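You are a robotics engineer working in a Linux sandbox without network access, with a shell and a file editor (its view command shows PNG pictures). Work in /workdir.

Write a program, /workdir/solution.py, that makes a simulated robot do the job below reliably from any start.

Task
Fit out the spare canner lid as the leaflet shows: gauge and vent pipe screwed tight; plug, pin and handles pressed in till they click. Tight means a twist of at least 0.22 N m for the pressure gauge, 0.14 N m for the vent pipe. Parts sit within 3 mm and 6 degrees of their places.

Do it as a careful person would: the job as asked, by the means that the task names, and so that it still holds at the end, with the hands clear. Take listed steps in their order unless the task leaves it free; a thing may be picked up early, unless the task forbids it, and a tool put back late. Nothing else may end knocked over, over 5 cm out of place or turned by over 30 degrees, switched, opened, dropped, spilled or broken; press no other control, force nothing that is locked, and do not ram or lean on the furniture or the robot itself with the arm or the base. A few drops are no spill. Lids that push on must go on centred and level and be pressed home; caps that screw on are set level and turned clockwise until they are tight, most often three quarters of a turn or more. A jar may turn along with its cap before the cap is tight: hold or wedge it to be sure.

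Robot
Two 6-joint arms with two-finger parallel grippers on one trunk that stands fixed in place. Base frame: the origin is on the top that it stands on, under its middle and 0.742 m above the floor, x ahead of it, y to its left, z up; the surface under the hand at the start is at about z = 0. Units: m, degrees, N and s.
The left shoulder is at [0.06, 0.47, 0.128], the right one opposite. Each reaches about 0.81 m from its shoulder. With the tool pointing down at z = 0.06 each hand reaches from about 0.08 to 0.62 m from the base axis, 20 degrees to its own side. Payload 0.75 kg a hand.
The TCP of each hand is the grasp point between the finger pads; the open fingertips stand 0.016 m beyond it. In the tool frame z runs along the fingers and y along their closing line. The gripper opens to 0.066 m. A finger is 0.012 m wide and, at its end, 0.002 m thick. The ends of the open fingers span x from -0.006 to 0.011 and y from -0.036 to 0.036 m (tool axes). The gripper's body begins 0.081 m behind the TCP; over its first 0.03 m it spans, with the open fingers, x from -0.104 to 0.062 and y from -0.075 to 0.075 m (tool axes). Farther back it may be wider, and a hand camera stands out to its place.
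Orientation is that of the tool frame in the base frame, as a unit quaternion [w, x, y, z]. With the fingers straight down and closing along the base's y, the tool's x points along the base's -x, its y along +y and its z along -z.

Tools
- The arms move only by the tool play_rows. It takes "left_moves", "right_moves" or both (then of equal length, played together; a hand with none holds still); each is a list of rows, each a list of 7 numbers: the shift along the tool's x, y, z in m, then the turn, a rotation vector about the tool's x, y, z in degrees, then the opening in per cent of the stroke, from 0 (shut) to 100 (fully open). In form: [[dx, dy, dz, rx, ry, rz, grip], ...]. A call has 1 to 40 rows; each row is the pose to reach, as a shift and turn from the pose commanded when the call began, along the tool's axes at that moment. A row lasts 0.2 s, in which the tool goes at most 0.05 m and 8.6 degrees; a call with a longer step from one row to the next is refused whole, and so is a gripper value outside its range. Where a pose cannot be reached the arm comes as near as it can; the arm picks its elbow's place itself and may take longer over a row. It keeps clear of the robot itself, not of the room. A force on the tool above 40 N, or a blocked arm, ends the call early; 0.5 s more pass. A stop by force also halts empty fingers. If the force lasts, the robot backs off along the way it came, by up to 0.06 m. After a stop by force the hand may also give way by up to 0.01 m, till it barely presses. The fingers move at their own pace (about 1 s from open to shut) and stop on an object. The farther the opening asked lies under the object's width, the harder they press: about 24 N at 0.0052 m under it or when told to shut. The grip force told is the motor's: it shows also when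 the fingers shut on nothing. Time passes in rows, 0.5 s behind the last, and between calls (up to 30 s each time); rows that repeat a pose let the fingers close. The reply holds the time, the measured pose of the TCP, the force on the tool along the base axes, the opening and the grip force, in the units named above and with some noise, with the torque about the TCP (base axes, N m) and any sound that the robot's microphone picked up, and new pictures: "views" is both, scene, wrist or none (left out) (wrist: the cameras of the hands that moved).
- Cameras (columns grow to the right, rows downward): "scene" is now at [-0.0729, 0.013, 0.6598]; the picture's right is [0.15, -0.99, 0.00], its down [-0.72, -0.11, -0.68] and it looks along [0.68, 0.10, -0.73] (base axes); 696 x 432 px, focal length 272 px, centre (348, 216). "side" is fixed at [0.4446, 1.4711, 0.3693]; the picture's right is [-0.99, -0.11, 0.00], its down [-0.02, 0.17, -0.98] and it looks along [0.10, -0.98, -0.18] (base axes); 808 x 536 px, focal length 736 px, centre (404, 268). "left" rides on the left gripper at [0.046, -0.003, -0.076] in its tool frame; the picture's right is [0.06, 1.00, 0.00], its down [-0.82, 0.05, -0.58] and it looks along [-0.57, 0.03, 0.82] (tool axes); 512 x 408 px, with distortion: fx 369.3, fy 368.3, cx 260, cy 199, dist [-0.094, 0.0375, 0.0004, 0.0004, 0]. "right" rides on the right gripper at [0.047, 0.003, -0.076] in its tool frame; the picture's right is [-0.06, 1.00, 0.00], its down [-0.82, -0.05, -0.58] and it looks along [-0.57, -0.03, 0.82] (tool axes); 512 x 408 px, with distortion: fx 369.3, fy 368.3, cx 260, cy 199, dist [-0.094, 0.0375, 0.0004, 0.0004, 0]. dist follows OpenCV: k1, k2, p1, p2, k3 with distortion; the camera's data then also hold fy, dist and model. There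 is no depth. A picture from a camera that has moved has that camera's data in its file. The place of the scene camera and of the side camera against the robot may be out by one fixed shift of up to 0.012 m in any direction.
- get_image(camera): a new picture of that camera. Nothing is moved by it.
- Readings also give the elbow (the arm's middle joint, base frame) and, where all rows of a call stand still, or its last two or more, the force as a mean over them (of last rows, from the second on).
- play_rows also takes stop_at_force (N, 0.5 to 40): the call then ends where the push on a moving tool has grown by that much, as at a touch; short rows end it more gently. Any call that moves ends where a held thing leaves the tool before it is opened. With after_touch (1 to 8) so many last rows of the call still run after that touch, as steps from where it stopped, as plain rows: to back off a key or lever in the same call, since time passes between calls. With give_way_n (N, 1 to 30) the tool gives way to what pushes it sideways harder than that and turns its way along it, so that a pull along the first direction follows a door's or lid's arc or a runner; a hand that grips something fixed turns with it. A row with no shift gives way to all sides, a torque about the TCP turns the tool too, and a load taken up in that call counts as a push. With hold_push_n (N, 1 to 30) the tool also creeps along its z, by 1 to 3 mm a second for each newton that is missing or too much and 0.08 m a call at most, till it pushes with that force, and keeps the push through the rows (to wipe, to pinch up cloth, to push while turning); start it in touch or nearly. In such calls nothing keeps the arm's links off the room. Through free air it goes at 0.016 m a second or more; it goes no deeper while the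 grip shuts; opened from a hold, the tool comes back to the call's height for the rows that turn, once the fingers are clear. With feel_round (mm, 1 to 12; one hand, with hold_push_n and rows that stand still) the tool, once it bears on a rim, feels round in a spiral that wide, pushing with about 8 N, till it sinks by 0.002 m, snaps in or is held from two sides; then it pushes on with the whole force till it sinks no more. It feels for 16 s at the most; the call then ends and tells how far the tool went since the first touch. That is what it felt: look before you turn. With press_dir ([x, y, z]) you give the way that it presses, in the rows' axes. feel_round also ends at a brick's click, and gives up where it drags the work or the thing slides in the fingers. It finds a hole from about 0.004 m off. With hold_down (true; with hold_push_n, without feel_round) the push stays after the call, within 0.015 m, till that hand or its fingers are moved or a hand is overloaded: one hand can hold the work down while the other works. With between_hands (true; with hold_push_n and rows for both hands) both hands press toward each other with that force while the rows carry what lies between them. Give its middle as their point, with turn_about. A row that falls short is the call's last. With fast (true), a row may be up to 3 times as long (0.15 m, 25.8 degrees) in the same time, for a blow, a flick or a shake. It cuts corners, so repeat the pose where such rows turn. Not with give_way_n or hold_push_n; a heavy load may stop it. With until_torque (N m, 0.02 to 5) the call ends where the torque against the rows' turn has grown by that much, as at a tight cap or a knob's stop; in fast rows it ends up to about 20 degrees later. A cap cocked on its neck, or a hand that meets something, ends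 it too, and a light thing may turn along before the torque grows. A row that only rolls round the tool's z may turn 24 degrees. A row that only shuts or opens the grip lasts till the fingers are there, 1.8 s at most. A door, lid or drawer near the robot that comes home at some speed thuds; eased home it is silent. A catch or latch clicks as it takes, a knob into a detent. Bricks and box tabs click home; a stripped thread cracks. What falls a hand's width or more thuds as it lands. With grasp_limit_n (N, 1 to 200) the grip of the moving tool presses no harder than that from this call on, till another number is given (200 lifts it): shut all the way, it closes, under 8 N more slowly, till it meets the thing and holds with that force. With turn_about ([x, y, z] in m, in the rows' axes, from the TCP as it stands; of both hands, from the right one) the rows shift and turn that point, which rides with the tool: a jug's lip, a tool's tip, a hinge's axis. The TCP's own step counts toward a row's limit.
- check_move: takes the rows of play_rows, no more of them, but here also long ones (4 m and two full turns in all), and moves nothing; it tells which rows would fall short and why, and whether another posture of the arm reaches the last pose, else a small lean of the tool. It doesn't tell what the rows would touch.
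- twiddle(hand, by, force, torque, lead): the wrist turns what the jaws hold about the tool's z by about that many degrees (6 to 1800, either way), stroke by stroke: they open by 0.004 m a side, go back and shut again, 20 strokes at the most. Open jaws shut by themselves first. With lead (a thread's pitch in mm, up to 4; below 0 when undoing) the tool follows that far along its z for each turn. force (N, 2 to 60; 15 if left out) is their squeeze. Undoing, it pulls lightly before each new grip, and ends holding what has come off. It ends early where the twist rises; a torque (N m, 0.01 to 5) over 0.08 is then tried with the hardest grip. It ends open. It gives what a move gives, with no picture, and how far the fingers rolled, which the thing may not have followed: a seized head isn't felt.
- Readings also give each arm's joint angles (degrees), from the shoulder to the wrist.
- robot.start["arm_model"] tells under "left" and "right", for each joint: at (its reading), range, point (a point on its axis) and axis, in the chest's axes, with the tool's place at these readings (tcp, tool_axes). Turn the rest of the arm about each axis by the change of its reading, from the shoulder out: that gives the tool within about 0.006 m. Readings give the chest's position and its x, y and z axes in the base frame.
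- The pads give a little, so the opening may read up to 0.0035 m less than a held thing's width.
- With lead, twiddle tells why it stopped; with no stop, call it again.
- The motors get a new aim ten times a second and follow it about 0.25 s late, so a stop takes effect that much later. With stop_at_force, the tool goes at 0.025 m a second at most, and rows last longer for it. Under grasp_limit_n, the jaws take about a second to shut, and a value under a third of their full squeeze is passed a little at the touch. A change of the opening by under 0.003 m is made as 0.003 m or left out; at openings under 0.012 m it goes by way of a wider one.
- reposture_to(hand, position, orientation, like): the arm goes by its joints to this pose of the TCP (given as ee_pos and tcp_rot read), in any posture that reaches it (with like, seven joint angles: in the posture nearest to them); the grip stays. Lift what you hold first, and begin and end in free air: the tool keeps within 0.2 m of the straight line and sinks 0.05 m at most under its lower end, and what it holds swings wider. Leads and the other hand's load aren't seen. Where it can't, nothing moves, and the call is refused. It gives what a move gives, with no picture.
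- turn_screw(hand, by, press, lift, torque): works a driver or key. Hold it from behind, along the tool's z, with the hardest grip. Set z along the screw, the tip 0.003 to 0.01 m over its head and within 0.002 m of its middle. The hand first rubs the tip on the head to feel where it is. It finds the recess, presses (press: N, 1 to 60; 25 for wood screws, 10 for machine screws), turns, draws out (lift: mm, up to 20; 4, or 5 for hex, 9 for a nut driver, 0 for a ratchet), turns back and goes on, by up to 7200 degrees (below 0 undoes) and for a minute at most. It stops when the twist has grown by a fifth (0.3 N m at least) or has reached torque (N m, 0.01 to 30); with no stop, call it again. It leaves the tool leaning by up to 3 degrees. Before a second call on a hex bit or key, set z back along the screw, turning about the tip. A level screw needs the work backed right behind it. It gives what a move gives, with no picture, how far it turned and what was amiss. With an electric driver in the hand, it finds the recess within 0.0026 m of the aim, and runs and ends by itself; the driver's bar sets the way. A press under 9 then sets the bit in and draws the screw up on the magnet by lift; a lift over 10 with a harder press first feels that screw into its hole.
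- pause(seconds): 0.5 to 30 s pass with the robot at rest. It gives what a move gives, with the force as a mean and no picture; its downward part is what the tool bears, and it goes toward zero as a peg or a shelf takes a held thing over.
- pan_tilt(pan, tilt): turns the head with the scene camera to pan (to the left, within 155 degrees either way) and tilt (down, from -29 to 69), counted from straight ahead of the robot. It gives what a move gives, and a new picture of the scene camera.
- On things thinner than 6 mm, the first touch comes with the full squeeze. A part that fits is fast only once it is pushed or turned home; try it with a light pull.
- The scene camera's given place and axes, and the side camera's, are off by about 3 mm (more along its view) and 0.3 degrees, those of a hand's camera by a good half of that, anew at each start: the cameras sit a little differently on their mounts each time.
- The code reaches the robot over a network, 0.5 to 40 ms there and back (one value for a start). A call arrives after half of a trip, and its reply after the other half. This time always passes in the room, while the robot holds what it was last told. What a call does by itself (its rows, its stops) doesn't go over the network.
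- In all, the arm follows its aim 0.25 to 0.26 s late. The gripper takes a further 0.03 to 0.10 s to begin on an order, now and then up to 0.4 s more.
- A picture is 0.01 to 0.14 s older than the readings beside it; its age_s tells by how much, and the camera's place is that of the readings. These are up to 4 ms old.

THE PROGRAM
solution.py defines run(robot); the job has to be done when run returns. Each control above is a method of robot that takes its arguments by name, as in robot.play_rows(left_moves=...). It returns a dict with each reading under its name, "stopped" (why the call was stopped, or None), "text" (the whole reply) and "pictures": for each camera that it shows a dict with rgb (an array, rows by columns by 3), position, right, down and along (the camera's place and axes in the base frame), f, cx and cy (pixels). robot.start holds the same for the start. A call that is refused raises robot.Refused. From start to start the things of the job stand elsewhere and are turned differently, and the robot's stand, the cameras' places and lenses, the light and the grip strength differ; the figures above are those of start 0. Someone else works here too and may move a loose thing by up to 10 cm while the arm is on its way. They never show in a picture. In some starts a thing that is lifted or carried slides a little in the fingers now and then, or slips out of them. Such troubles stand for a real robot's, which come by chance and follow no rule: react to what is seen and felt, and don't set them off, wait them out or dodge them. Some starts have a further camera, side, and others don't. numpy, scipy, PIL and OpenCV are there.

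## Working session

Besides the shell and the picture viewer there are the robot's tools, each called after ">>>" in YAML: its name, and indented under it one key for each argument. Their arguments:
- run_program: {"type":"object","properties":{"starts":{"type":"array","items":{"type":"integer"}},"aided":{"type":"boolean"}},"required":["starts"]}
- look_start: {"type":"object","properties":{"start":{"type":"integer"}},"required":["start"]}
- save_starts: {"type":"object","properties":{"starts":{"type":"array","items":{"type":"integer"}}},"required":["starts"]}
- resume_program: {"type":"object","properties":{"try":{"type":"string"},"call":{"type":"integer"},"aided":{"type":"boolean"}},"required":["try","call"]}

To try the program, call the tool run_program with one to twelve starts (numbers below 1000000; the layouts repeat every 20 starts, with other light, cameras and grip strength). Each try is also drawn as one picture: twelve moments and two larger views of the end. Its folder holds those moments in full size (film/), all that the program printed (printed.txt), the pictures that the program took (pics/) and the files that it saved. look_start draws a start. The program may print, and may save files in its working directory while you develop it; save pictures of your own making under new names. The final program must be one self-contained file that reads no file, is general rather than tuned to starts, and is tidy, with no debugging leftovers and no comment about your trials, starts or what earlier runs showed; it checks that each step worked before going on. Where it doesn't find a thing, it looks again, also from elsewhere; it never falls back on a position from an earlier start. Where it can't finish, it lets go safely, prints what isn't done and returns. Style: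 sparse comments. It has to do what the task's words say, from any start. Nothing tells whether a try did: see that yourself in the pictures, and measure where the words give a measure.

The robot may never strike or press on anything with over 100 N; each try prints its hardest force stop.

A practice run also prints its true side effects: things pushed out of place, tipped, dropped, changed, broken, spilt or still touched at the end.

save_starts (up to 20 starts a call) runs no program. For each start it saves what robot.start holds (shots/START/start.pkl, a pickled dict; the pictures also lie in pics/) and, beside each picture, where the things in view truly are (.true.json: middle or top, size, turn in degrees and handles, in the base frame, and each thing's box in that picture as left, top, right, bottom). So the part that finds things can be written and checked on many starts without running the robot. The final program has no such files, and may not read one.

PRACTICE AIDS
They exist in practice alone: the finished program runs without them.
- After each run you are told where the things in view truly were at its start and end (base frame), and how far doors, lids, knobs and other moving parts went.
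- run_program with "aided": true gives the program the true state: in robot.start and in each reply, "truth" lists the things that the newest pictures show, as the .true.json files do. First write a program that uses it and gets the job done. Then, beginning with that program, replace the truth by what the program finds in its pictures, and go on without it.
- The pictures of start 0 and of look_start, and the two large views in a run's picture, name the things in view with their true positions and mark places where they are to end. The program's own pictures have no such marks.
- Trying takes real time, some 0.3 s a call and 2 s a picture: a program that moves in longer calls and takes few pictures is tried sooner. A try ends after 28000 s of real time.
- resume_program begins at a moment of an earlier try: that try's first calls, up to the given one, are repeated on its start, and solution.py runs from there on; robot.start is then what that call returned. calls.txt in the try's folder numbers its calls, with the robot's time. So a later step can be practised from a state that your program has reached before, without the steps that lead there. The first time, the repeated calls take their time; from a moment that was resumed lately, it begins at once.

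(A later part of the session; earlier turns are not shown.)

```bash
cd /workdir && cat src/c_vision.py
```

```text
# ---------------------------------------------------------------- pictures

FINGER = np.array([[-22.9, 6.0, -44.4], [-1.1, -0.1, 15.2], [8.9, 0.15, 16.4], [16.9, 21.3, -27.1]]) * MM


class View:
    """One picture of a hand's camera; its pose follows the arm's current calibration."""

    def __init__(self, arm, picture):
        self.arm, self.q, self.gap, self.rgb = arm, arm.q.copy(), arm.gap, picture['rgb']
        self.focal = np.array([picture['f'], picture.get('fy', picture['f'])])
        self.centre = np.array([picture['cx'], picture['cy']])
        self.dist = picture.get('dist', np.zeros(5))
        self.size = np.array(self.rgb.shape[1::-1])
        self.smooth = cv2.GaussianBlur(self.rgb.astype(np.float32), (0, 0), 0.7)
        self.mean = cv2.GaussianBlur(self.smooth, (0, 0), 2.5) + 14
        self.free = self.past_fingers()
        self.maps = {}

    @property
    def T(self):
        return self.arm.camera(self.q)

    def project(self, points):
        k1, k2, p1, p2, _ = self.dist
        n = points[..., :2] / np.maximum(points[..., 2:], MM)
        x, y, r2 = n[..., :1], n[..., 1:], (n * n).sum(-1, keepdims=True)
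        skew = np.concatenate([2 * p1 * x * y + p2 * (r2 + 2 * x * x),
                               2 * p2 * x * y + p1 * (r2 + 2 * y * y)], -1)
        return (n * (1 + k1 * r2 + k2 * r2 * r2) + skew) * self.focal + self.centre

    def pixels(self, points):
        return self.project(apply(inv(self.T), points))

    def lookup(self, table, uv):
        u, v = np.moveaxis(np.clip(np.rint(uv), 0, self.size - 1).astype(int), -1, 0)
        return table[..., v, u]

    def finger(self, sign, mount):
        """Corners of a finger's outline in the camera's frame."""
        return apply(inv(mount), (FINGER + Y * self.gap / 2) * [1, sign, 1])

    def past_fingers(self):
        mask = np.ones(self.rgb.shape[:2], np.uint8)
        for sign in (1, -1):
            corners = self.finger(sign, self.arm.mount)
            edge = np.vstack([np.linspace(a, b, 12) for a, b in zip(corners, corners[1:])])
            edge = self.project(edge[np.abs(edge[:, 0] / edge[:, 2]) < 0.85])
            far = self.centre[0] + sign * 600
            hull = np.vstack([[(far, 900), (edge[0, 0], 900)], edge, [(far, edge[-1, 1] - 25)]])
            cv2.fillPoly(mask, [np.rint(hull).astype(np.int32)], 0)
        mask[0] = mask[-1] = mask[:, 0] = mask[:, -1] = 0
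        return cv2.erode(mask, np.ones((7, 7), np.uint8)) > 0

    def profile(self, image, uv, normals, steps):
        grid = uv[:, None] + normals[:, None] * steps[:, None]
        return cv2.remap(image, grid.astype(np.float32), None, cv2.INTER_LINEAR, borderMode=cv2.BORDER_REPLICATE)

    def mount_from_fingers(self):
        """How the camera sits against the fingers: normal equations for a twist of its mount."""
        def marks(x):
            points, tangents = [], []
            for sign in (1, -1):
                corners = self.finger(sign, twist(x) @ self.arm.nominal_mount)
                for a, b, n in zip(corners, corners[1:], (24, 7, 24)):
                    points.append(np.linspace(a, b, n)[1:-1])
                    tangents.append(np.tile((b - a) * sign, (n - 2, 1)))
            points, tangents = np.vstack(points), np.vstack(tangents)
            uv = self.project(points)
            return uv, unit(self.project(points + tangents * 1e-3) - uv)[:, ::-1] * [1, -1]

        x = np.zeros(6)
        for reach in (30, 20, 10, 5, 3, 3):
            (uv, normals), s = marks(x), np.arange(-reach, reach + 0.1, 0.5)
            rise = np.maximum(np.diff(self.profile(self.smooth.mean(2), uv, normals, s)), 0)
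            s = s[1:] - 0.25
            share = rise ** 2 * (np.abs(s - s[rise.argmax(1), None]) < 1.6)
            offset = (share * s).sum(1) / (share.sum(1) + 1e-9)
            weight = (rise.max(1) > 5) & (uv > 4).all(1) & (uv < self.size - 5).all(1)
            weight = weight / (1 + (offset / (0.3 * reach)) ** 2)
            J = np.array([((marks(x + step)[0] - uv) * normals).sum(1) for step in np.eye(6) * 1e-5]).T / 1e-5
            info = J.T @ (J * weight[:, None])
            pull = J.T @ (weight * offset) + info @ x
            x = np.linalg.solve(info + spread(2, 0.3), pull)
        return info, pull

    def sample(self, shape, T, spacing, others=()):
        """Edge points of a shape at T with their pixels, image normals and silhouette flags."""
        M = inv(self.T) @ T
        eye = inv(M)[:3, 3]
        points, tangents, outer = outline(shape, eye, spacing * norm(eye) / self.focal[0])
        uv = self.project(apply(M, points))
        along = unit(self.project(apply(M, points + tangents * 1e-4)) - uv)
        seen = self.lookup(self.free, uv) & ~covered(others, apply(T, points), self.T[:3, 3])
        return points, uv, along[:, ::-1] * [1, -1], outer, seen

    @staticmethod
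    def contrast(change, mean):
        """Colour change against the local colour; a change of hue counts more than one of shade."""
        size = norm(mean, axis=-1, keepdims=True)
        shade = (change * mean).sum(-1, keepdims=True) / size ** 2 * mean
        return (shade + 2.5 * (change - shade)) / size

    def nearest_edges(self, uv, normals, reach):
        """Offset to the likeliest edge along each normal, and how clear that edge is."""
        s = np.arange(-reach - 1, reach + 1.01, 0.5)
        along = normals[:, ::-1] * [1, -1]
        colours = sum(self.profile(self.smooth, uv + k * along, normals, s) for k in (-1.5, 0, 1.5)) / 3
        change, s = colours[:, 2:] - colours[:, :-2], s[1:-1]
        size = norm(change, axis=2)
        e = norm(self.contrast(change, self.profile(self.mean, uv, normals, s)), axis=2)
        peak = (size[:, 1:-1] >= size[:, :-2]) & (size[:, 1:-1] > size[:, 2:])
        liking = peak * (e / (e + 0.06) * np.exp(-(s / reach) ** 2))[:, 1:-1]
        i, k = np.arange(len(uv)), liking.argmax(1) + 1
        a, b, c = size[i, k - 1], size[i, k], size[i, k + 1]
        offset = s[k] + 0.5 * np.clip(0.5 * (a - c) / np.minimum(a - 2 * b + c, -1e-9), -0.5, 0.5)
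        return offset, peak[i, k - 1] * e[i, k] ** 2 / (e[i, k] ** 2 + 0.04 ** 2)

    def responses(self, slack, faint=0.025):
        """For eight directions: how much of an edge facing that way lies within slack pixels."""
        if slack not in self.maps:
            image = cv2.GaussianBlur(self.smooth, (0, 0), 0.7)
            gx, gy = (self.contrast(cv2.Sobel(image, -1, *d) / 8, self.mean) for d in ((1, 0), (0, 1)))
            xx, yy, xy = (gx * gx).sum(2), (gy * gy).sum(2), (gx * gy).sum(2)
            kernel = cv2.getStructuringElement(cv2.MORPH_ELLIPSE, (2 * slack + 1,) * 2)
            maps = []
            for a in np.arange(8) * np.pi / 8:
                e = (np.cos(a) ** 2 * xx + np.sin(2 * a) * xy + np.sin(a) ** 2 * yy).astype(np.float32)
                e = self.free * e / (e + 6 * (xx + yy - e) + faint ** 2)
                maps.append(cv2.GaussianBlur(cv2.dilate(e, kernel), (0, 0), 0.3 + 0.6 * slack))
            self.maps[slack] = np.where(self.free, maps, 0.25).astype(np.float32)
        return self.maps[slack]

    def shows(self, points):
        local = apply(inv(self.T), points)
        return self.lookup(self.free, self.project(local)) & (norm(local[..., :2], axis=-1) < local[..., 2])

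    def silhouette(self, solids):
        mask = np.zeros(self.free.shape, np.uint8)
        for solid in solids:
            local = apply(inv(self.T), hull([solid], 0.02))
            local = local[norm(local[:, :2], axis=1) < 1.3 * local[:, 2]]
            if len(local) > 2:
                cv2.fillConvexPoly(mask, cv2.convexHull(np.rint(self.project(local)).astype(np.int32)), 1)
        return cv2.dilate(mask, np.ones((7, 7), np.uint8)) > 0

    def painted(self, kind):
        """Where the picture has the colour of this kind of part."""
        r, g, b = self.smooth.transpose(2, 0, 1)
        total = r + g + b + 30
        return self.free & kind.paint((r - g) / total, (g - b) / total, total / np.median(total[self.free]))

    def score(self, uv, normals, slack):
        bins = np.rint(np.arctan2(normals[:, 1], normals[:, 0]) * 8 / np.pi).astype(int) % 8
        u, v = np.moveaxis(np.clip(np.rint(uv), 0, self.size - 1).astype(int), -1, 0)
        return self.responses(slack)[bins, v, u]


class Fit:
    """The pose of a shape that best matches the edges in some views, starting from a guess."""

    def __init__(self, shape, T, views, prior, reaches=(6, 4, 3, 2, 2), others=(), slop=0.0, spacing=3):
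        guess, drift = T, np.zeros((len(views), 2))
        for reach in reaches:
            self.info, pull, found = np.zeros((6, 6)), np.zeros(6), []
            marks = []
            for view, d in zip(views, drift):
                points, uv, normals, outer, seen = view.sample(shape, T, spacing, others)
                if seen.sum() < 8:
                    found.append(None)
                    continue
                points, uv, normals, outer = points[seen], uv[seen], normals[seen], outer[seen]
                offset, clear = view.nearest_edges(uv + d, normals, reach)
                weight = np.where(outer, 1, 0.6)
                marks.append((weight * clear * np.exp(-(offset / 1.2) ** 2), weight))
                weight = weight * clear / (1 + (offset / (0.35 * reach)) ** 2)
                M = inv(view.T) @ T
                J = np.array([((view.project(apply(M @ twist(step), points)) - uv) * normals).sum(1)
                              for step in np.eye(6) * 1e-5]).T / 1e-5
                J = np.c_[J, normals]
                H, g = J.T @ (J * weight[:, None]), J.T @ (weight * (offset + normals @ d))
                K = np.linalg.inv(H[6:, 6:] + np.eye(2) / (slop + 1e-3) ** 2)
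                self.info += H[:6, :6] - H[:6, 6:] @ K @ H[6:, :6]
                pull += g[:6] - H[:6, 6:] @ K @ g[6:]
                found.append((K, H[6:, :6], g[6:]))
            x = np.linalg.solve(self.info + prior, pull + prior @ untwist(inv(T) @ guess))
            T = T @ twist(x)
            for k, terms in enumerate(found):
                if terms:
                    drift[k] = terms[0] @ (terms[2] - terms[1] @ x)
        self.T = T
        self.count = sum(len(w) for _, w in marks)
        self.quality = sum(m.sum() for m, _ in marks) / (sum(w.sum() for _, w in marks) + 5)


def peaks(scores, places, apart, count):
    """Indices of the best scores whose places lie apart from each other."""
    scores, best = scores.astype(float), []
    while len(best) < count and np.isfinite(scores.max()):
        best.append(scores.argmax())
        scores[(np.abs(places - places[best[-1]]) < apart).all(1)] = -np.inf
    return best


def locate(shape, view, reach, turn, others=()):
    """Fit a shape that stands within reach (m) and turn (degrees) of where the view expects it."""
    points, _, normals, _, seen = view.sample(shape, np.eye(4), 8, others)
    if reach < 0.05:
        points, normals = points[seen], normals[seen]
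    step = 4.5 * norm(view.T[:3, 3]) / view.focal[0]
    across = np.arange(-(reach // step), reach // step + 1) * step
    offsets = np.array(list(itertools.product(across, across, [0])))
    back = inv(view.T)
    guesses, scores = [], []
    for yaw, rise in itertools.product(np.arange(-turn, turn + 0.1, 3), (-0.01, 0, 0.01)):
        T = shift(Z * rise) @ spin(Z, yaw)
        uv = view.project(apply(back, apply(T, points) + offsets[:, None]))
        scores.append(view.score(uv, normals, 3).mean(1))
        guesses.append(np.c_[offsets + Z * rise, np.zeros((len(offsets), 2)), np.full(len(offsets), rad(yaw))])
    scores, guesses = np.concatenate(scores), np.vstack(guesses)
    fits = [Fit(shape, twist(guesses[k]), [view], spread(10, 4), (10, 8, 6, 4, 3, 2, 2), others, spacing=4)
            for k in peaks(scores, guesses, [1.5 * step, 1.5 * step, 1, 1, 1, 0.07], 4)]
    return max(fits, key=lambda fit: fit.quality)


def search(kind, views, centre, known, keep=6):
    """Likely poses of a part that rests on the table or the known solids, its middle near a point."""
    reach = [0.012 + 0.4 * kind.radius] * 2 + [0.018]
    pixel = min(norm(view.T[:3, 3] - centre) / view.focal[0] for view in views)
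    slack = int(np.clip(0.06 * kind.radius / pixel, 2, 6))
    across = [np.arange(-(r // step), r // step + 1) * step for r, step in zip(reach, [1.5 * slack * pixel] * 3)]
    places = centre + np.stack(np.meshgrid(*across, indexing='ij'), -1).reshape(-1, 3)
    poses = np.array([pose(R, centre - R @ kind.middle) for R in kind.turns])
    low = np.array([(kind.hull @ T[2, :3]).min() + T[2, 3] - centre[2] for T in poses])
    afloat = np.min([places[:, 2]] + [solid.distance(places) for solid in known], 0) + low[:, None]
    scores = -1.0 * (places[:, 2] + low[:, None] < -5 * MM) - 30 * np.maximum(afloat - 4 * MM, 0)
    for view in views:
        cells, index = np.unique(np.rint((view.pixels(places) - view.pixels(centre)) / slack), axis=0,
                                 return_inverse=True)
        for T, score in zip(poses, scores):
            _, uv, normals, outer, _ = view.sample(kind.shape, T, 2.5 * slack)
            weight = np.where(outer, 1, 0.6)
            score += (view.score(uv + slack * cells[:, None], normals, slack) @ weight / (weight.sum() + 5))[index.ravel()]
        best = np.argsort(-scores.max(1))[:max(40, len(poses) // 2)]
        poses, scores = poses[best], scores[best]
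    return [shift(places[score.argmax()] - centre) @ T for T, score in zip(poses[:keep], scores)]




def blobs(kind, views, known, spots, count):
    """The spots where something of this size and colour shows that the known solids don't explain."""
    total, weight = np.zeros((2, len(spots)))
    for view in views:
        def blurred(image):
            small = cv2.resize(image.astype(np.float32), None, fx=0.25, fy=0.25, interpolation=cv2.INTER_AREA)
            return cv2.resize(cv2.GaussianBlur(small, (0, 0), 190 * kind.radius), tuple(view.size))

        unknown, uv = ~view.silhouette(known), view.pixels(spots)
        edges = np.array([blurred(e ** 2 * unknown * view.free) for e in view.responses(0, 0.06)])
        corners = np.sqrt(edges[:4] * edges[4:]).mean(0) * blurred(view.painted(kind) & unknown)
        trust = view.shows(spots) * view.lookup(blurred(view.free), uv) ** 2
        total += trust * view.lookup(corners, uv)
        weight += trust
    return [spots[k] for k in peaks(total / (weight + 0.3), spots, max(0.025, kind.radius), count) if total[k] > 0]


def merit(kind, fit, views, known):
    """How well a fitted part agrees with the edges and colours, and with what it has to rest on."""
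    inside = apply(fit.T, kind.middle + 0.8 * (kind.hull - kind.middle))
    share = np.concatenate([view.lookup(view.painted(kind), view.pixels(inside))[view.shows(inside)] for view in views])
    colour = min(1, 0.4 + 2 * share.sum() / (len(share) + 1))
    support = 1 / (1 + (clearance(apply(fit.T, kind.hull), 0, known) / 0.012) ** 4)
    return fit.quality * colour * support * (0.85 if kind is HANDLE and fit.T[2, 2] < -0.5 else 1)
```

```bash
cd /workdir && cat src/d_arm.py src/e_plan.py
```

```text
# ---------------------------------------------------------------- arms

LINKS = np.array([[0, 0, 0], [0, 0, 0], [0.0595, 0, 0.3], [0, 0, 0.2], [0, 0, 0.1], [0, 0, 0.1997]])
AXES = np.array([Z, Y, Y, Z, Y, Z])
LOW, HIGH = rad([-175, -104, 2, -175, -105, -175]), rad([175, 70, 178, 175, 126, 175])
MASSES = [(1, (0.02, 0, 0.2), 0.8), (2, (0, 0, 0.1), 0.35), (3, (0, 0, 0.05), 0.4),
          (4, (0, 0, 0.05), 0.12), (5, (-0.005, 0, -0.115), 0.6)]
SAG = rad([0, 0.155, 0.11, 0.6, 0.5, 0])
DEAD_BAND = rad([0.22, 0.57, 0.42, 0.17, 0.12, 0.33])
STIFFNESS = np.array([43, 265, 227, 10.4, 37, 10.4])
STROKE, ROLL = 0.066, np.eye(6)[5]


def frames(q):
    """The frame after each joint, from the shoulder; the last one is the tool's."""
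    links = (pose(rot(axis * value), link) for link, axis, value in zip(LINKS, AXES, q))
    return list(itertools.accumulate(links, np.matmul))


def jacobian(q, point=(0, 0, 0)):
    chain = frames(q)
    tip = apply(chain[-1], point)
    axes = np.array([T[:3, :3] @ axis for T, axis in zip(chain, AXES)])
    return np.c_[np.cross(axes, tip - np.array(chain)[:, :3, 3]), axes].T


def sag(q):
    chain = frames(q)
    torque = [sum(np.cross(apply(chain[i], at) - chain[j][:3, 3], -9.8 * kg * Z)
                  for i, at, kg in MASSES if i >= j) @ chain[j][:3, :3] @ AXES[j] for j in range(6)]
    return SAG * torque


def joints_for(T, flipped=False):
    wrist = T[:3, 3] - LINKS[5, 2] * T[:3, 2]
    upper, fore, far = norm(LINKS[2]), LINKS[3, 2] + LINKS[4, 2], norm(wrist)
    if not 0.1 < far < upper + fore:
        return None
    bend = np.arctan2(LINKS[2, 0], LINKS[2, 2])
    waist = np.arctan2(wrist[1], wrist[0])
    shoulder = (np.arctan2(np.hypot(*wrist[:2]), wrist[2]) - bend
                - np.arccos((upper ** 2 + far ** 2 - fore ** 2) / (2 * upper * far)))
    elbow = np.arccos((far ** 2 - upper ** 2 - fore ** 2) / (2 * upper * fore)) + bend
    M, s = (rot(Z * waist) @ rot(Y * (shoulder + elbow))).T @ T[:3, :3], -1 if flipped else 1
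    return np.array([waist, shoulder, elbow, np.arctan2(s * M[1, 2], s * M[0, 2]),
                     s * np.arccos(np.clip(M[2, 2], -1, 1)), np.arctan2(s * M[2, 1], -s * M[2, 0])])


def facing(yaw=0.0, pitch=0.0):
    """Fingers down and the camera looking toward yaw; pitch swings the fingers that way."""
    return spin(Z, yaw) @ spin(Y, 180 - pitch)


class Arm:
    """One arm: its readings, its calibration against the lid, and moves that allow for friction."""

    def __init__(self, robot, side):
        self.robot, self.side, self.sign = robot, side, 1 if side == 'left' else -1
        start = robot.start
        self.shoulder = shift(np.add(start['chest position'], start['arm_model'][side]['point'][1]))
        self.clicks, self.surveys, self.sight = 0, 0, None
        self.parking = rad([-10 * self.sign, -25, 95, 0, 105, 0])
        self.read(start)
        picture = start['pictures'][side]
        self.nominal_mount = pose(inv(frames(self.q)[-1])[:3, :3] @ self.camera_axes(picture),
                                  (0.0464, -0.0028 * self.sign, -0.0761))
        self.home = shift((-0.3, 0, 0)) @ self.shoulder
        self.sightings, self.finger_info, self.finger_pull = [], np.zeros((6, 6)), np.zeros(6)
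        self.adopt(np.zeros(18))
        self.opening, self.trim = STROKE, np.zeros(6)
        self.lose_aim()

    @staticmethod
    def camera_axes(picture):
        axes = np.array([picture['right'], picture['down'], picture['along']]).T
        return Rotation.from_matrix(axes).as_matrix()

    def read(self, reply):
        self.reply, side = reply, self.side
        R = Rotation.from_quat(np.roll(reply[side + '_tcp_rot'], -1)).as_matrix()
        if side in reply.get('pictures', {}) and hasattr(self, 'nominal_mount'):
            R = self.camera_axes(reply['pictures'][side]) @ self.nominal_mount[:3, :3].T
        told = rad(np.delete(reply[side + '_joint angles'], 2)) * np.where(AXES[:, 2], -self.sign, 1)
        q = joints_for(inv(self.shoulder) @ pose(R, reply[side + '_ee_pos']), told[4] < 0)
        self.q = told if q is None or np.abs(q - told).max() > rad(3) else q
        self.gap = reply[side + '_finger_gap']
        self.force = np.array(reply[side + '_contact_force'])  #D
        self.clicks += any(word in str(reply.get('heard')) for word in ('snap', 'click'))
        self.torque = -R[:, 2] @ reply[side + '_wrist_torque']

    def adopt(self, errors):
        self.errors = errors
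        self.base, self.offset = self.home @ twist(errors[:6]), errors[6:12]
        self.mount = twist(errors[12:]) @ self.nominal_mount

    def tool(self, q=None):
        return self.base @ frames((self.q if q is None else q) + self.offset)[-1]

    def camera(self, q):
        return self.tool(q) @ self.mount

    def joints(self, T, margin=4):
        q = joints_for(inv(self.base) @ T)
        if q is None:
            return None
        q = q - self.offset
        inside = (q > LOW + rad(margin)).all() and (q < HIGH - rad(margin)).all()
        return q if inside and q[2] > rad(24 + margin) and q[4] > rad(8 + margin) else None

    def calibrate(self, view, fit):
        """Add a sighting of the lid; refit stand, joint offsets and camera mount to all of them."""
        seen = inv(view.T) @ fit.T
        doubt = 4 * np.linalg.inv(fit.info + spread(30, 10)) + np.linalg.inv(spread(0.4, 0.15))
        self.sightings.append((view.q, seen, np.linalg.cholesky(np.linalg.inv(doubt)).T))
        prior = np.r_[np.diag(spread((100, 100, 2.5), (0.2, 0.2, 10))), rad([0.5, 1, 1, 2.5, 2.5, 2.5]) ** -2,
                      np.diag(spread(2, 0.2))]
        prior = np.diag(prior)
        prior[12:, 12:] += self.finger_info
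        centre = np.linalg.solve(prior, np.r_[np.zeros(12), self.finger_pull])

        def misfit(errors):
            self.adopt(errors)
            return np.concatenate([W @ untwist(inv(self.camera(q) @ M)) for q, M, W in self.sightings])

        x = self.errors
        for _ in range(4):
            r = misfit(x)
            J = np.array([misfit(x + step) - r for step in np.eye(18) * 1e-6]).T / 1e-6
            weight = np.repeat(1 / (1 + (r.reshape(-1, 6) ** 2).sum(1) / 30), 6) if _ > 1 else np.ones(len(r))
            x = x - np.linalg.solve(J.T @ (J * weight[:, None]) + prior, J.T @ (weight * r) + prior @ (x - centre))
        self.adopt(x)

    def play(self, aims, may_stop=False, **options):
        """Send joint aims as rows; tells whether the call stopped early."""
        steps, aim = [], self.aim
        for goal in aims:
            step = untwist(inv(frames(aim)[-1]) @ frames(goal)[-1])
            n = 1 + int(max(norm(step[:3]) / 0.035, norm(step[3:]) / rad(7.5), np.abs(goal - aim).max() / rad(9)))
            steps += list(np.linspace(aim, goal, n + 1)[1:])
            aim = goal
        for k in range(0, len(steps), 40):
            back = inv(frames(self.aim)[-1])
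            rows = [[*step[:3], *deg(step[3:]), 100 * self.opening / STROKE]
                    for step in (untwist(back @ frames(aim)[-1]) for aim in steps[k:k + 40])]
            self.read(self.robot.play_rows(**{self.side + '_moves': np.array(rows).tolist()}, **options))
            self.aim = steps[k:k + 40][-1]
            if 'out of reach' in self.reply['text'] and np.abs(self.q - self.aim).max() > rad(5):
                self.lose_aim()
                raise Trouble('the arm fell short')
            if self.reply['stopped']:
                self.lose_aim()
                if may_stop:
                    return True
                raise Trouble(self.reply['stopped'])
        return False

    def lose_aim(self):
        self.wind, self.goal = np.zeros(6), self.q
        self.aim = self.q - sag(self.q) + self.trim

    def anchor(self):
        """In free air: take up where the joints have come to rest against their aim."""
        ideal = self.q - sag(self.q) + self.wind
        self.goal, self.trim = self.q, np.clip(self.aim - ideal, -rad(0.6), rad(0.6))
        self.aim = ideal + self.trim

    def follow(self, path, touching=False):
        """Move through joint positions, leading each joint by its sag and its friction."""
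        if not touching:
            self.anchor()
        fading, aims = 0.5 ** (min(1, np.abs(path[-1] - self.goal).max()) / len(path)), []
        for q in path:
            self.wind = np.clip(self.wind + 4 * (q - self.goal), -DEAD_BAND, DEAD_BAND)
            self.goal, self.trim = q, self.trim * fading
            aims.append(q - sag(q) + self.wind + self.trim)
        self.play(aims + aims[-1:])

    def relax(self):
        """Stop pressing on whatever the hand touches."""
        self.wind, self.goal = np.zeros(6), self.q
        self.play(np.linspace(self.aim, self.q - sag(self.q) + self.trim, 4)[1:], may_stop=True)

    def swing(self, *stops):
        """Move by the joints through some positions, easing in and out."""
        stops = np.array([self.q, *stops])
        way = np.r_[0, np.cumsum(np.abs(np.diff(stops, axis=0) * [1, 1, 1, 0.7, 0.7, 0.5]).max(1) + 1e-9)]
        n = int(way[-1] / rad(3)) + 2
        ease = way[-1] * (1 - np.cos(np.pi * np.arange(1, n + 1) / n)) / 2
        self.follow(np.array([np.interp(ease, way, joint) for joint in stops.T]).T)

    def slide(self, T, step=0.012, touching=False):
        """Move the tool along a straight line."""
        start = self.tool(self.goal if touching else self.q)
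        change = untwist(inv(start) @ T)
        n = int(max(norm(change[:3]) / step, norm(change[3:]) / rad(4))) + 1
        path = [self.joints(between(start, T, k / n), margin=0) for k in range(1, n + 1)]
        if any(q is None for q in path) or np.abs(np.diff([self.q] + path, axis=0)).max() > 1:
            raise Trouble('out of reach')
        self.follow(path, touching)

    def settle(self, T, point=(0, 0, 0), within=(0.4, 0.4, 1.0), tilt=1.0, tries=14):
        """Nudge the joints until the tool's point is within so many mm of where T has it."""
        tolerance = np.r_[np.multiply(within, MM), rad([tilt] * 3)]
        for _ in range(tries):
            now = self.tool()
            error = np.r_[apply(T, point) - apply(now, point), rotvec(T[:3, :3] @ now[:3, :3].T)] / tolerance
            self.anchor()
            if norm(error[:2]) < 1 and np.abs(error[2:]).max() < 1:
                return True
            J = np.kron(np.eye(2), self.base[:3, :3]) @ jacobian(self.q + self.offset, point) / tolerance[:, None]
            grain = rad([0.08, 0.2, 0.15, 0.3, 0.25, 0.5])
            options = []
            for used in map(np.array, itertools.product((False, True), repeat=6)):
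                dq = np.zeros(6)
                A = J[:, used]
                dq[used] = np.linalg.solve(A.T @ A + np.diag(0.02 / grain[used] ** 2), A.T @ error)
                noise = 0.2 * (np.array([0.1, 0.15, 0.15, 0.1, 0.1, 0.1]) * rad(1) * norm(J, axis=0))[used] ** 2
                options.append((norm(J @ dq - error) ** 2 + noise.sum() + 9 * (not used.any()), dq))
            dq = np.clip(min(options, key=lambda option: option[0])[1], -0.03, 0.03)
            wind = np.where(dq == 0, 0.7 * self.wind, np.clip(self.wind + 12 * dq, -0.8 * DEAD_BAND, 0.8 * DEAD_BAND))
            wind = np.where(dq * self.wind > 0, np.sign(dq) * np.maximum(np.abs(wind), np.abs(self.wind)), wind)
            change, self.wind = 0.8 * dq + wind - self.wind, wind
            self.play([self.aim + change * t for t in (0.6, 1)])
        return False

    def roll(self, to, **options):
        """Turn the last joint alone, to so many degrees."""
        way = rad(to) - self.aim[5]
        n = int(abs(way) / rad(7)) + 1
        self.wind[5] = np.sign(way) * DEAD_BAND[5]
        return self.play([self.aim + ROLL * way * min(k / n, 1) for k in range(1, n + 2)], **options)

    def push(self, force, **options):
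        """Creep straight down until the tool bears with this force."""
        down = -frames(self.aim)[-1][2, :3]
        self.play([self.aim] * 3, may_stop=True, hold_push_n=force, press_dir=down.tolist(), **options)
        self.lose_aim()

    def look(self):
        self.play([self.aim], views='wrist')
        return View(self, self.reply['pictures'][self.side])

    def fingers(self, opening):
        if opening != self.opening:
            self.opening = opening
            self.play([self.aim] * 2, may_stop=True, grasp_limit_n=200)

    def holds(self):
        return self.opening == 0 and self.gap > 3 * MM

    def aimed_at(self, point, yaw, pitch, distance):
        """The tool pose from which the camera has a point in the clear part of its picture."""
        T = facing(yaw, pitch)
        camera = T @ self.mount
        return shift(point - unit(camera[:3, 2] - 0.12 * camera[:3, 1]) * distance - camera[:3, 3]) @ T


# ---------------------------------------------------------------- planning

FINGERTIP = np.array([4, 0, 16]) * MM


def hand_points(gap):
    """Points on the gripper in its tool frame, and the room that each should keep."""
    points = []
    for back in (0, 3, 6, 10, 15, 21, 28, 36, 45, 53, 61, 70):
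        low, high = np.interp(back, (0, 68), (-1.1, -26)), np.interp(back, (0, 44, 61), (8.9, 17, 26))
        for x in np.linspace(low, high, 3 + back // 20):
            for y in (0.1 * max(back - 16, 0), 2 + 0.45 * min(back, 55)):
                points += [(x, sign * (y + gap / 2 / MM), 16 - back) for sign in (1, -1)]
    points += itertools.product((-20, 0, 20), np.linspace(-75, 75, 11), (-62,))
    points += itertools.product((-22, 22), np.linspace(-75, 75, 7), (-85, -111))
    points += itertools.product(np.linspace(-105, -40, 4), (-25, 0, 25), (-85, -135))
    points += itertools.product((32, 47, 62), (-22, 0, 22), (-72, -111))
    points = np.array(points) * MM
    return points, np.interp(points[:, 2], (-0.07, 0.016), (4 * MM, 0))


def limb_points(arm, q):
    chain = [arm.base @ T for T in frames(q + arm.offset)]
    return np.vstack([np.linspace(chain[2][:3, 3], chain[4][:3, 3], 7), apply(chain[5], [(0, 0, -0.15)])])


def stand_solids(arm):
    stand = placed([disc(112, -128, -114), disc(72, -114, -55), disc(58, -55, 10)], arm.base)
    return stand + [disc(55, 0, 700).moved(arm.base @ inv(arm.shoulder))]


def arm_solids(arm):
    chain = [arm.base @ T for T in frames(arm.q + arm.offset)]
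    return [disc(60, 0, 310, x=15).moved(chain[1]), disc(50, -30, 340).moved(chain[2]),
            block(83, 75, -200, -65, x=-21).moved(chain[5]), block(25, 60, -65, 16).moved(chain[5])]


class Grasp:
    """A way to hold a part: the tool's pose in the part's frame, and what that costs."""

    def __init__(self, kind, index, azimuth, slant, depth):
        frame, self.width = kind.grips[index]
        self.key = index, slant, depth, 0 if kind.round else azimuth
        self.upright = slant == 0 and frame[2, 2] > 0.9 and frame[0, 3] == 0
        self.pad = np.array([0 if self.upright and kind.finish == 'screw' else 3, 0, 16 - depth]) * MM
        self.frame = frame @ spin(Z, azimuth)
        self.T = self.frame @ spin(Y, 180 - slant) @ shift(-self.pad)
        self.squared = np.array([kind is not GAUGE or index > 0, False, True])
        self.opening = min(self.width + 14 * MM, STROKE)
        self.cost = 2.5 / depth + 20 * abs(frame[0, 3]) - 0.5 * self.upright

    def fits(self, gap):
        return -4.5 * MM < gap - self.width < 1.5 * MM


class Planner:
    """Chooses grasps, viewpoints and routes that the arm reaches and that touch nothing."""

    def __init__(self, job, arm, part=None):
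        self.arm, self.part, self.scene = arm, part, job.scene(arm, part)
        self.kind, self.hands, self.grasps = part and part.kind, {}, []

    def hand(self, gap):
        if gap not in self.hands:
            self.hands[gap] = hand_points(gap)
        return self.hands[gap]

    def room(self, tools, gap, extra=()):
        points, margins = self.hand(gap)
        return clearance(np.array([apply(T, points) for T in tools]), margins, self.scene + list(extra))

    def strain(self, tools):
        """How awkward these tool poses are for the arm; None if it cannot take them one after another."""
        qs = [self.arm.joints(T) for T in tools]
        if any(q is None for q in qs) or np.abs(np.diff(qs, axis=0)).max(initial=0) > 0.8:
            return None
        q = deg(qs[0])
        return ((angle(tools[0][:3, 2], -Z) / 50) ** 2 + (q[5] / 300) ** 2 + (q[3] / 150) ** 2
                + max(0, 55 - q[2]) ** 2 / 600 + max(0, 35 - q[4]) ** 2 / 400)

    def pick_poses(self, T, grasp):
        at = T @ grasp.T
        return [at, shift(Z * 0.035) @ at, at @ shift(-Z * 0.02), at @ shift(-Z * 0.045)]

    def pick_cost(self, T, grasp):
        at, _, *back = self.pick_poses(T, grasp)
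        own = placed(self.kind.shape, T)
        room = min(self.room([at], grasp.width + 2 * MM), self.room([at], grasp.opening))
        if (room < 0.8 * MM or self.room([at, *back], grasp.opening, own) < 0.8 * MM
                or self.room([at], grasp.width + 2 * MM, own) < -1.2 * MM
                or clearance(limb_points(self.arm, self.arm.joints(at)), 0.05, self.scene) < 0):
            return np.inf
        return 0.8 * np.exp(-room / (2.5 * MM))

    def place_poses(self, T, grasp):
        at = T @ grasp.T
        return [at, shift(Z * (self.kind.entry + 0.02)) @ at, at @ shift(-Z * 0.04)]

    def best_place(self, places, grasp, needed=0.5 * MM):
        """The cheapest of these places for the part in this grasp, as (cost, place)."""
        options = [(self.strain(self.place_poses(T, grasp)), k) for k, T in enumerate(places)]
        best = np.inf, None
        for strain, k in sorted(option for option in options if option[0] is not None):
            if strain >= best[0]:
                break
            at, above, back = self.place_poses(places[k], grasp)
            room = min(self.room([at, between(at, above, 0.5), above], grasp.width),
                       self.room([at, back], grasp.opening))
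            if room > needed:
                best = min(best, (strain + 0.8 * np.exp(-room / (2.5 * MM)), places[k]), key=by_cost)
        return best

    def picks(self, T):
        """Reachable grasps of the part where it lies at T, the easiest first."""
        if not self.grasps:
            slants = [0, 180] + [s * a for s in (1, -1) for a in (12, 25, 33, 40, 47, 54, 62, 75, 90, 105, 120, 130, 140, 150, 165)]
            self.grasps = [Grasp(self.kind, *choice) for choice in itertools.product(
                range(len(self.kind.grips)), range(0, 360, 15 if self.kind.round else 180), slants, (2.5, 4, 6, 9, 13))]
        tools = T @ np.array([grasp.T for grasp in self.grasps])
        tips = apply_all(tools, np.array([[-1, 0, 16], [9, 0, 16], [-104, 0, -81], [68, 0, -66]]) * MM)
        fair = (tools[:, 2, 2] < -0.4) & (np.abs(tools[:, 2, 1]) < 0.5) & (tips[..., 2].min(1) > 0)
        found = []
        for grasp, tool in itertools.compress(zip(self.grasps, tools), fair):
            strain = None if self.arm.joints(tool) is None else self.strain(self.pick_poses(T, grasp))
            if strain is not None:
                found.append((strain + grasp.cost + 2 * tool[2, 1] ** 2 + 0.3 * self.part.tried.count(grasp.key), grasp))
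        return sorted(found, key=by_cost)

    def transfer(self, T, places, costs):
        """The best (cost, grasp) that takes the part from T to one of the places in one go."""
        best = np.inf, None
        for cost, grasp in self.picks(T):
            if cost >= best[0]:
                break
            if grasp.key not in costs:
                costs[grasp.key] = self.best_place(places, grasp)[0]
            if cost + costs[grasp.key] < best[0]:
                best = min(best, (cost + costs[grasp.key] + self.pick_cost(T, grasp), grasp), key=by_cost)
        return best

    def free_spots(self):
        spots = np.array([(x, y * self.arm.sign, 0.012) for x in np.arange(-0.1, 0.125, 0.01) for y in np.arange(0.17, 0.315, 0.01)])
        room = np.min([solid.distance(spots + Z * 0.008) for solid in self.scene if solid not in BOARD], 0)
        return [spots[k] for k in peaks(room, spots, 0.08, 3) if room[k] > self.kind.radius + 4 * MM]

    def plan(self, seats):
        """A grasp and where to take the part: to its seats, or to be set down and grasped anew."""
        costs = {}
        best = *self.transfer(self.part.T, seats, costs), seats
        for rest in self.kind.rests if best[0] > 3.5 else ():
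            yaws = [0] if self.kind.round and rest[2, 2] > 0.9 else range(0, 360, 30)
            stops = [shift(spot) @ spin(Z, yaw) @ rest for spot in self.free_spots() for yaw in yaws]
            onward = [min(self.transfer(T, seats, costs)[0], 20 + 5 * (abs(rest[2, 2] - self.part.T[2, 2]) < 0.3)) for T in stops]
            for allowed in (0.5, 1.5, 3):
                places = [T @ alike for T, cost in zip(stops, onward) if cost < min(onward) + allowed for alike in self.kind.alike]
                cost, grasp = self.transfer(self.part.T, places, {})
                best = min(best, (cost + min(onward, default=0) + allowed + 1, grasp, places), key=by_cost)
                if grasp:
                    break
        say('plan', self.kind.name, best[0], best[1] and best[1].key, 'direct' if best[2] is seats else 'set down')  #D
        if best[1] is None:
            raise Trouble('no way to grasp it')
        return best[1:]

    def route(self, goal, load=np.zeros((0, 3))):
        """Joint positions that lead to the goal through free air."""
        arm = self.arm
        points, margins = self.hand(round(arm.gap, 3))
        points, margins = np.vstack([points[::2], load]), np.r_[margins[::2], np.zeros(len(load))]

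        def room(qs, wanted):
            wanted = np.reshape(wanted, (-1, 1))
            return min(clearance(np.array([apply(arm.tool(q), points) for q in qs]), margins + wanted, self.scene),
                       clearance(np.array([limb_points(arm, q) for q in qs]), 0.045 + wanted, self.scene))

        ends = [min(room([q], 0) - 2 * MM, 0.018) for q in (arm.q, goal)]

        def free(stops):
            qs = np.vstack([np.linspace(a, b, 2 + int(np.abs(b - a).max() / rad(5))) for a, b in zip(stops, stops[1:])])
            tips = np.array([arm.tool(q)[:3, 3] for q in qs])
            wanted = np.minimum(ends[0] + 0.25 * norm(tips - tips[0], axis=1), ends[1] + 0.25 * norm(tips - tips[-1], axis=1))
            return room(qs, np.minimum(wanted, 0.018)) > 0

        if free([arm.q, goal]):
            return [goal]
        for lift in (8, 16, 26, 38):
            up = rad([0, -lift, 0.35 * lift, 0, 0, 0])
            for stops in ([(arm.q + goal) / 2 + up], [arm.q + up], [goal + up], [arm.q + up, goal + up]):
                if all((q > LOW).all() for q in stops) and free([arm.q, *stops, goal]):
                    return stops + [goal]
        return None

    def viewpoints(self, point, radius):
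        """Routes, each from where the arm then is, to see a point from well separated directions."""
        options, rays = [], []
        for yaw, pitch, far in itertools.product(range(0, 360, 20), (-25, -5, 15), (1, 1.25, 1.6)):
            T = self.arm.aimed_at(point, yaw, pitch, (0.15 + radius) * far)
            q, eye = self.arm.joints(T), (T @ self.arm.mount)[:3, 3]
            if q is not None and not covered(self.scene, [point + (radius + 0.01) * unit(eye - point)], eye)[0]:
                options.append((q, T, unit(eye - point), far))
        while options:
            worth = [min([60] + [angle(ray, other) for other in rays]) - 40 * far
                     - 5 * np.abs(q - self.arm.q).max() + 10 * ray[2] for q, _, ray, far in options]
            q, T, ray, _ = options.pop(int(np.argmax(worth)))
            stops = T[2, 3] > point[2] + 0.045 and self.room([T], STROKE) > 0.02 and self.route(q)
            if stops:
                rays.append(ray)
                yield stops

    def overviews(self, spots, turn):
        """Joint positions from which, between them, the camera sees these spots from above."""
        arm, sight, options = self.arm, self.arm.sight, []
        inner = cv2.erode(sight.free.astype(np.uint8), np.ones((37, 37), np.uint8)) > 0
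        for spot, yaw, pitch in itertools.product(spots[::len(spots) // 30 + 1], range(turn, 360, 60), (-22, 5)):
            T = arm.aimed_at(spot, yaw, pitch, 0.29)
            q, camera = arm.joints(T), T @ arm.mount
            if q is not None and abs(q[5]) < rad(125):
                local, rays = apply(inv(camera), spots), camera[:3, 3] - spots
                shown = sight.lookup(inner, sight.project(local)) & (local[:, 2] > 0.1) & (norm(rays, axis=1) < 0.38)
                options.append((q, T, shown & (unit(rays)[:, 2] > 0.6) & ~covered(self.scene, spots, camera[:3, 3])))
        chosen, unseen = [], np.ones(len(spots), bool)
        while options:
            q, T, shown = options.pop(int(np.argmax([(option[2] & unseen).sum() for option in options])))
            if (shown & unseen).sum() < 3:
                break
            if self.room([T], STROKE) > 0.025 and clearance(limb_points(arm, q), 0.07, self.scene) > 0:
                chosen.append(q)
                unseen &= ~shown
        return sorted(chosen, key=lambda q: -arm.sign * q[0])
```

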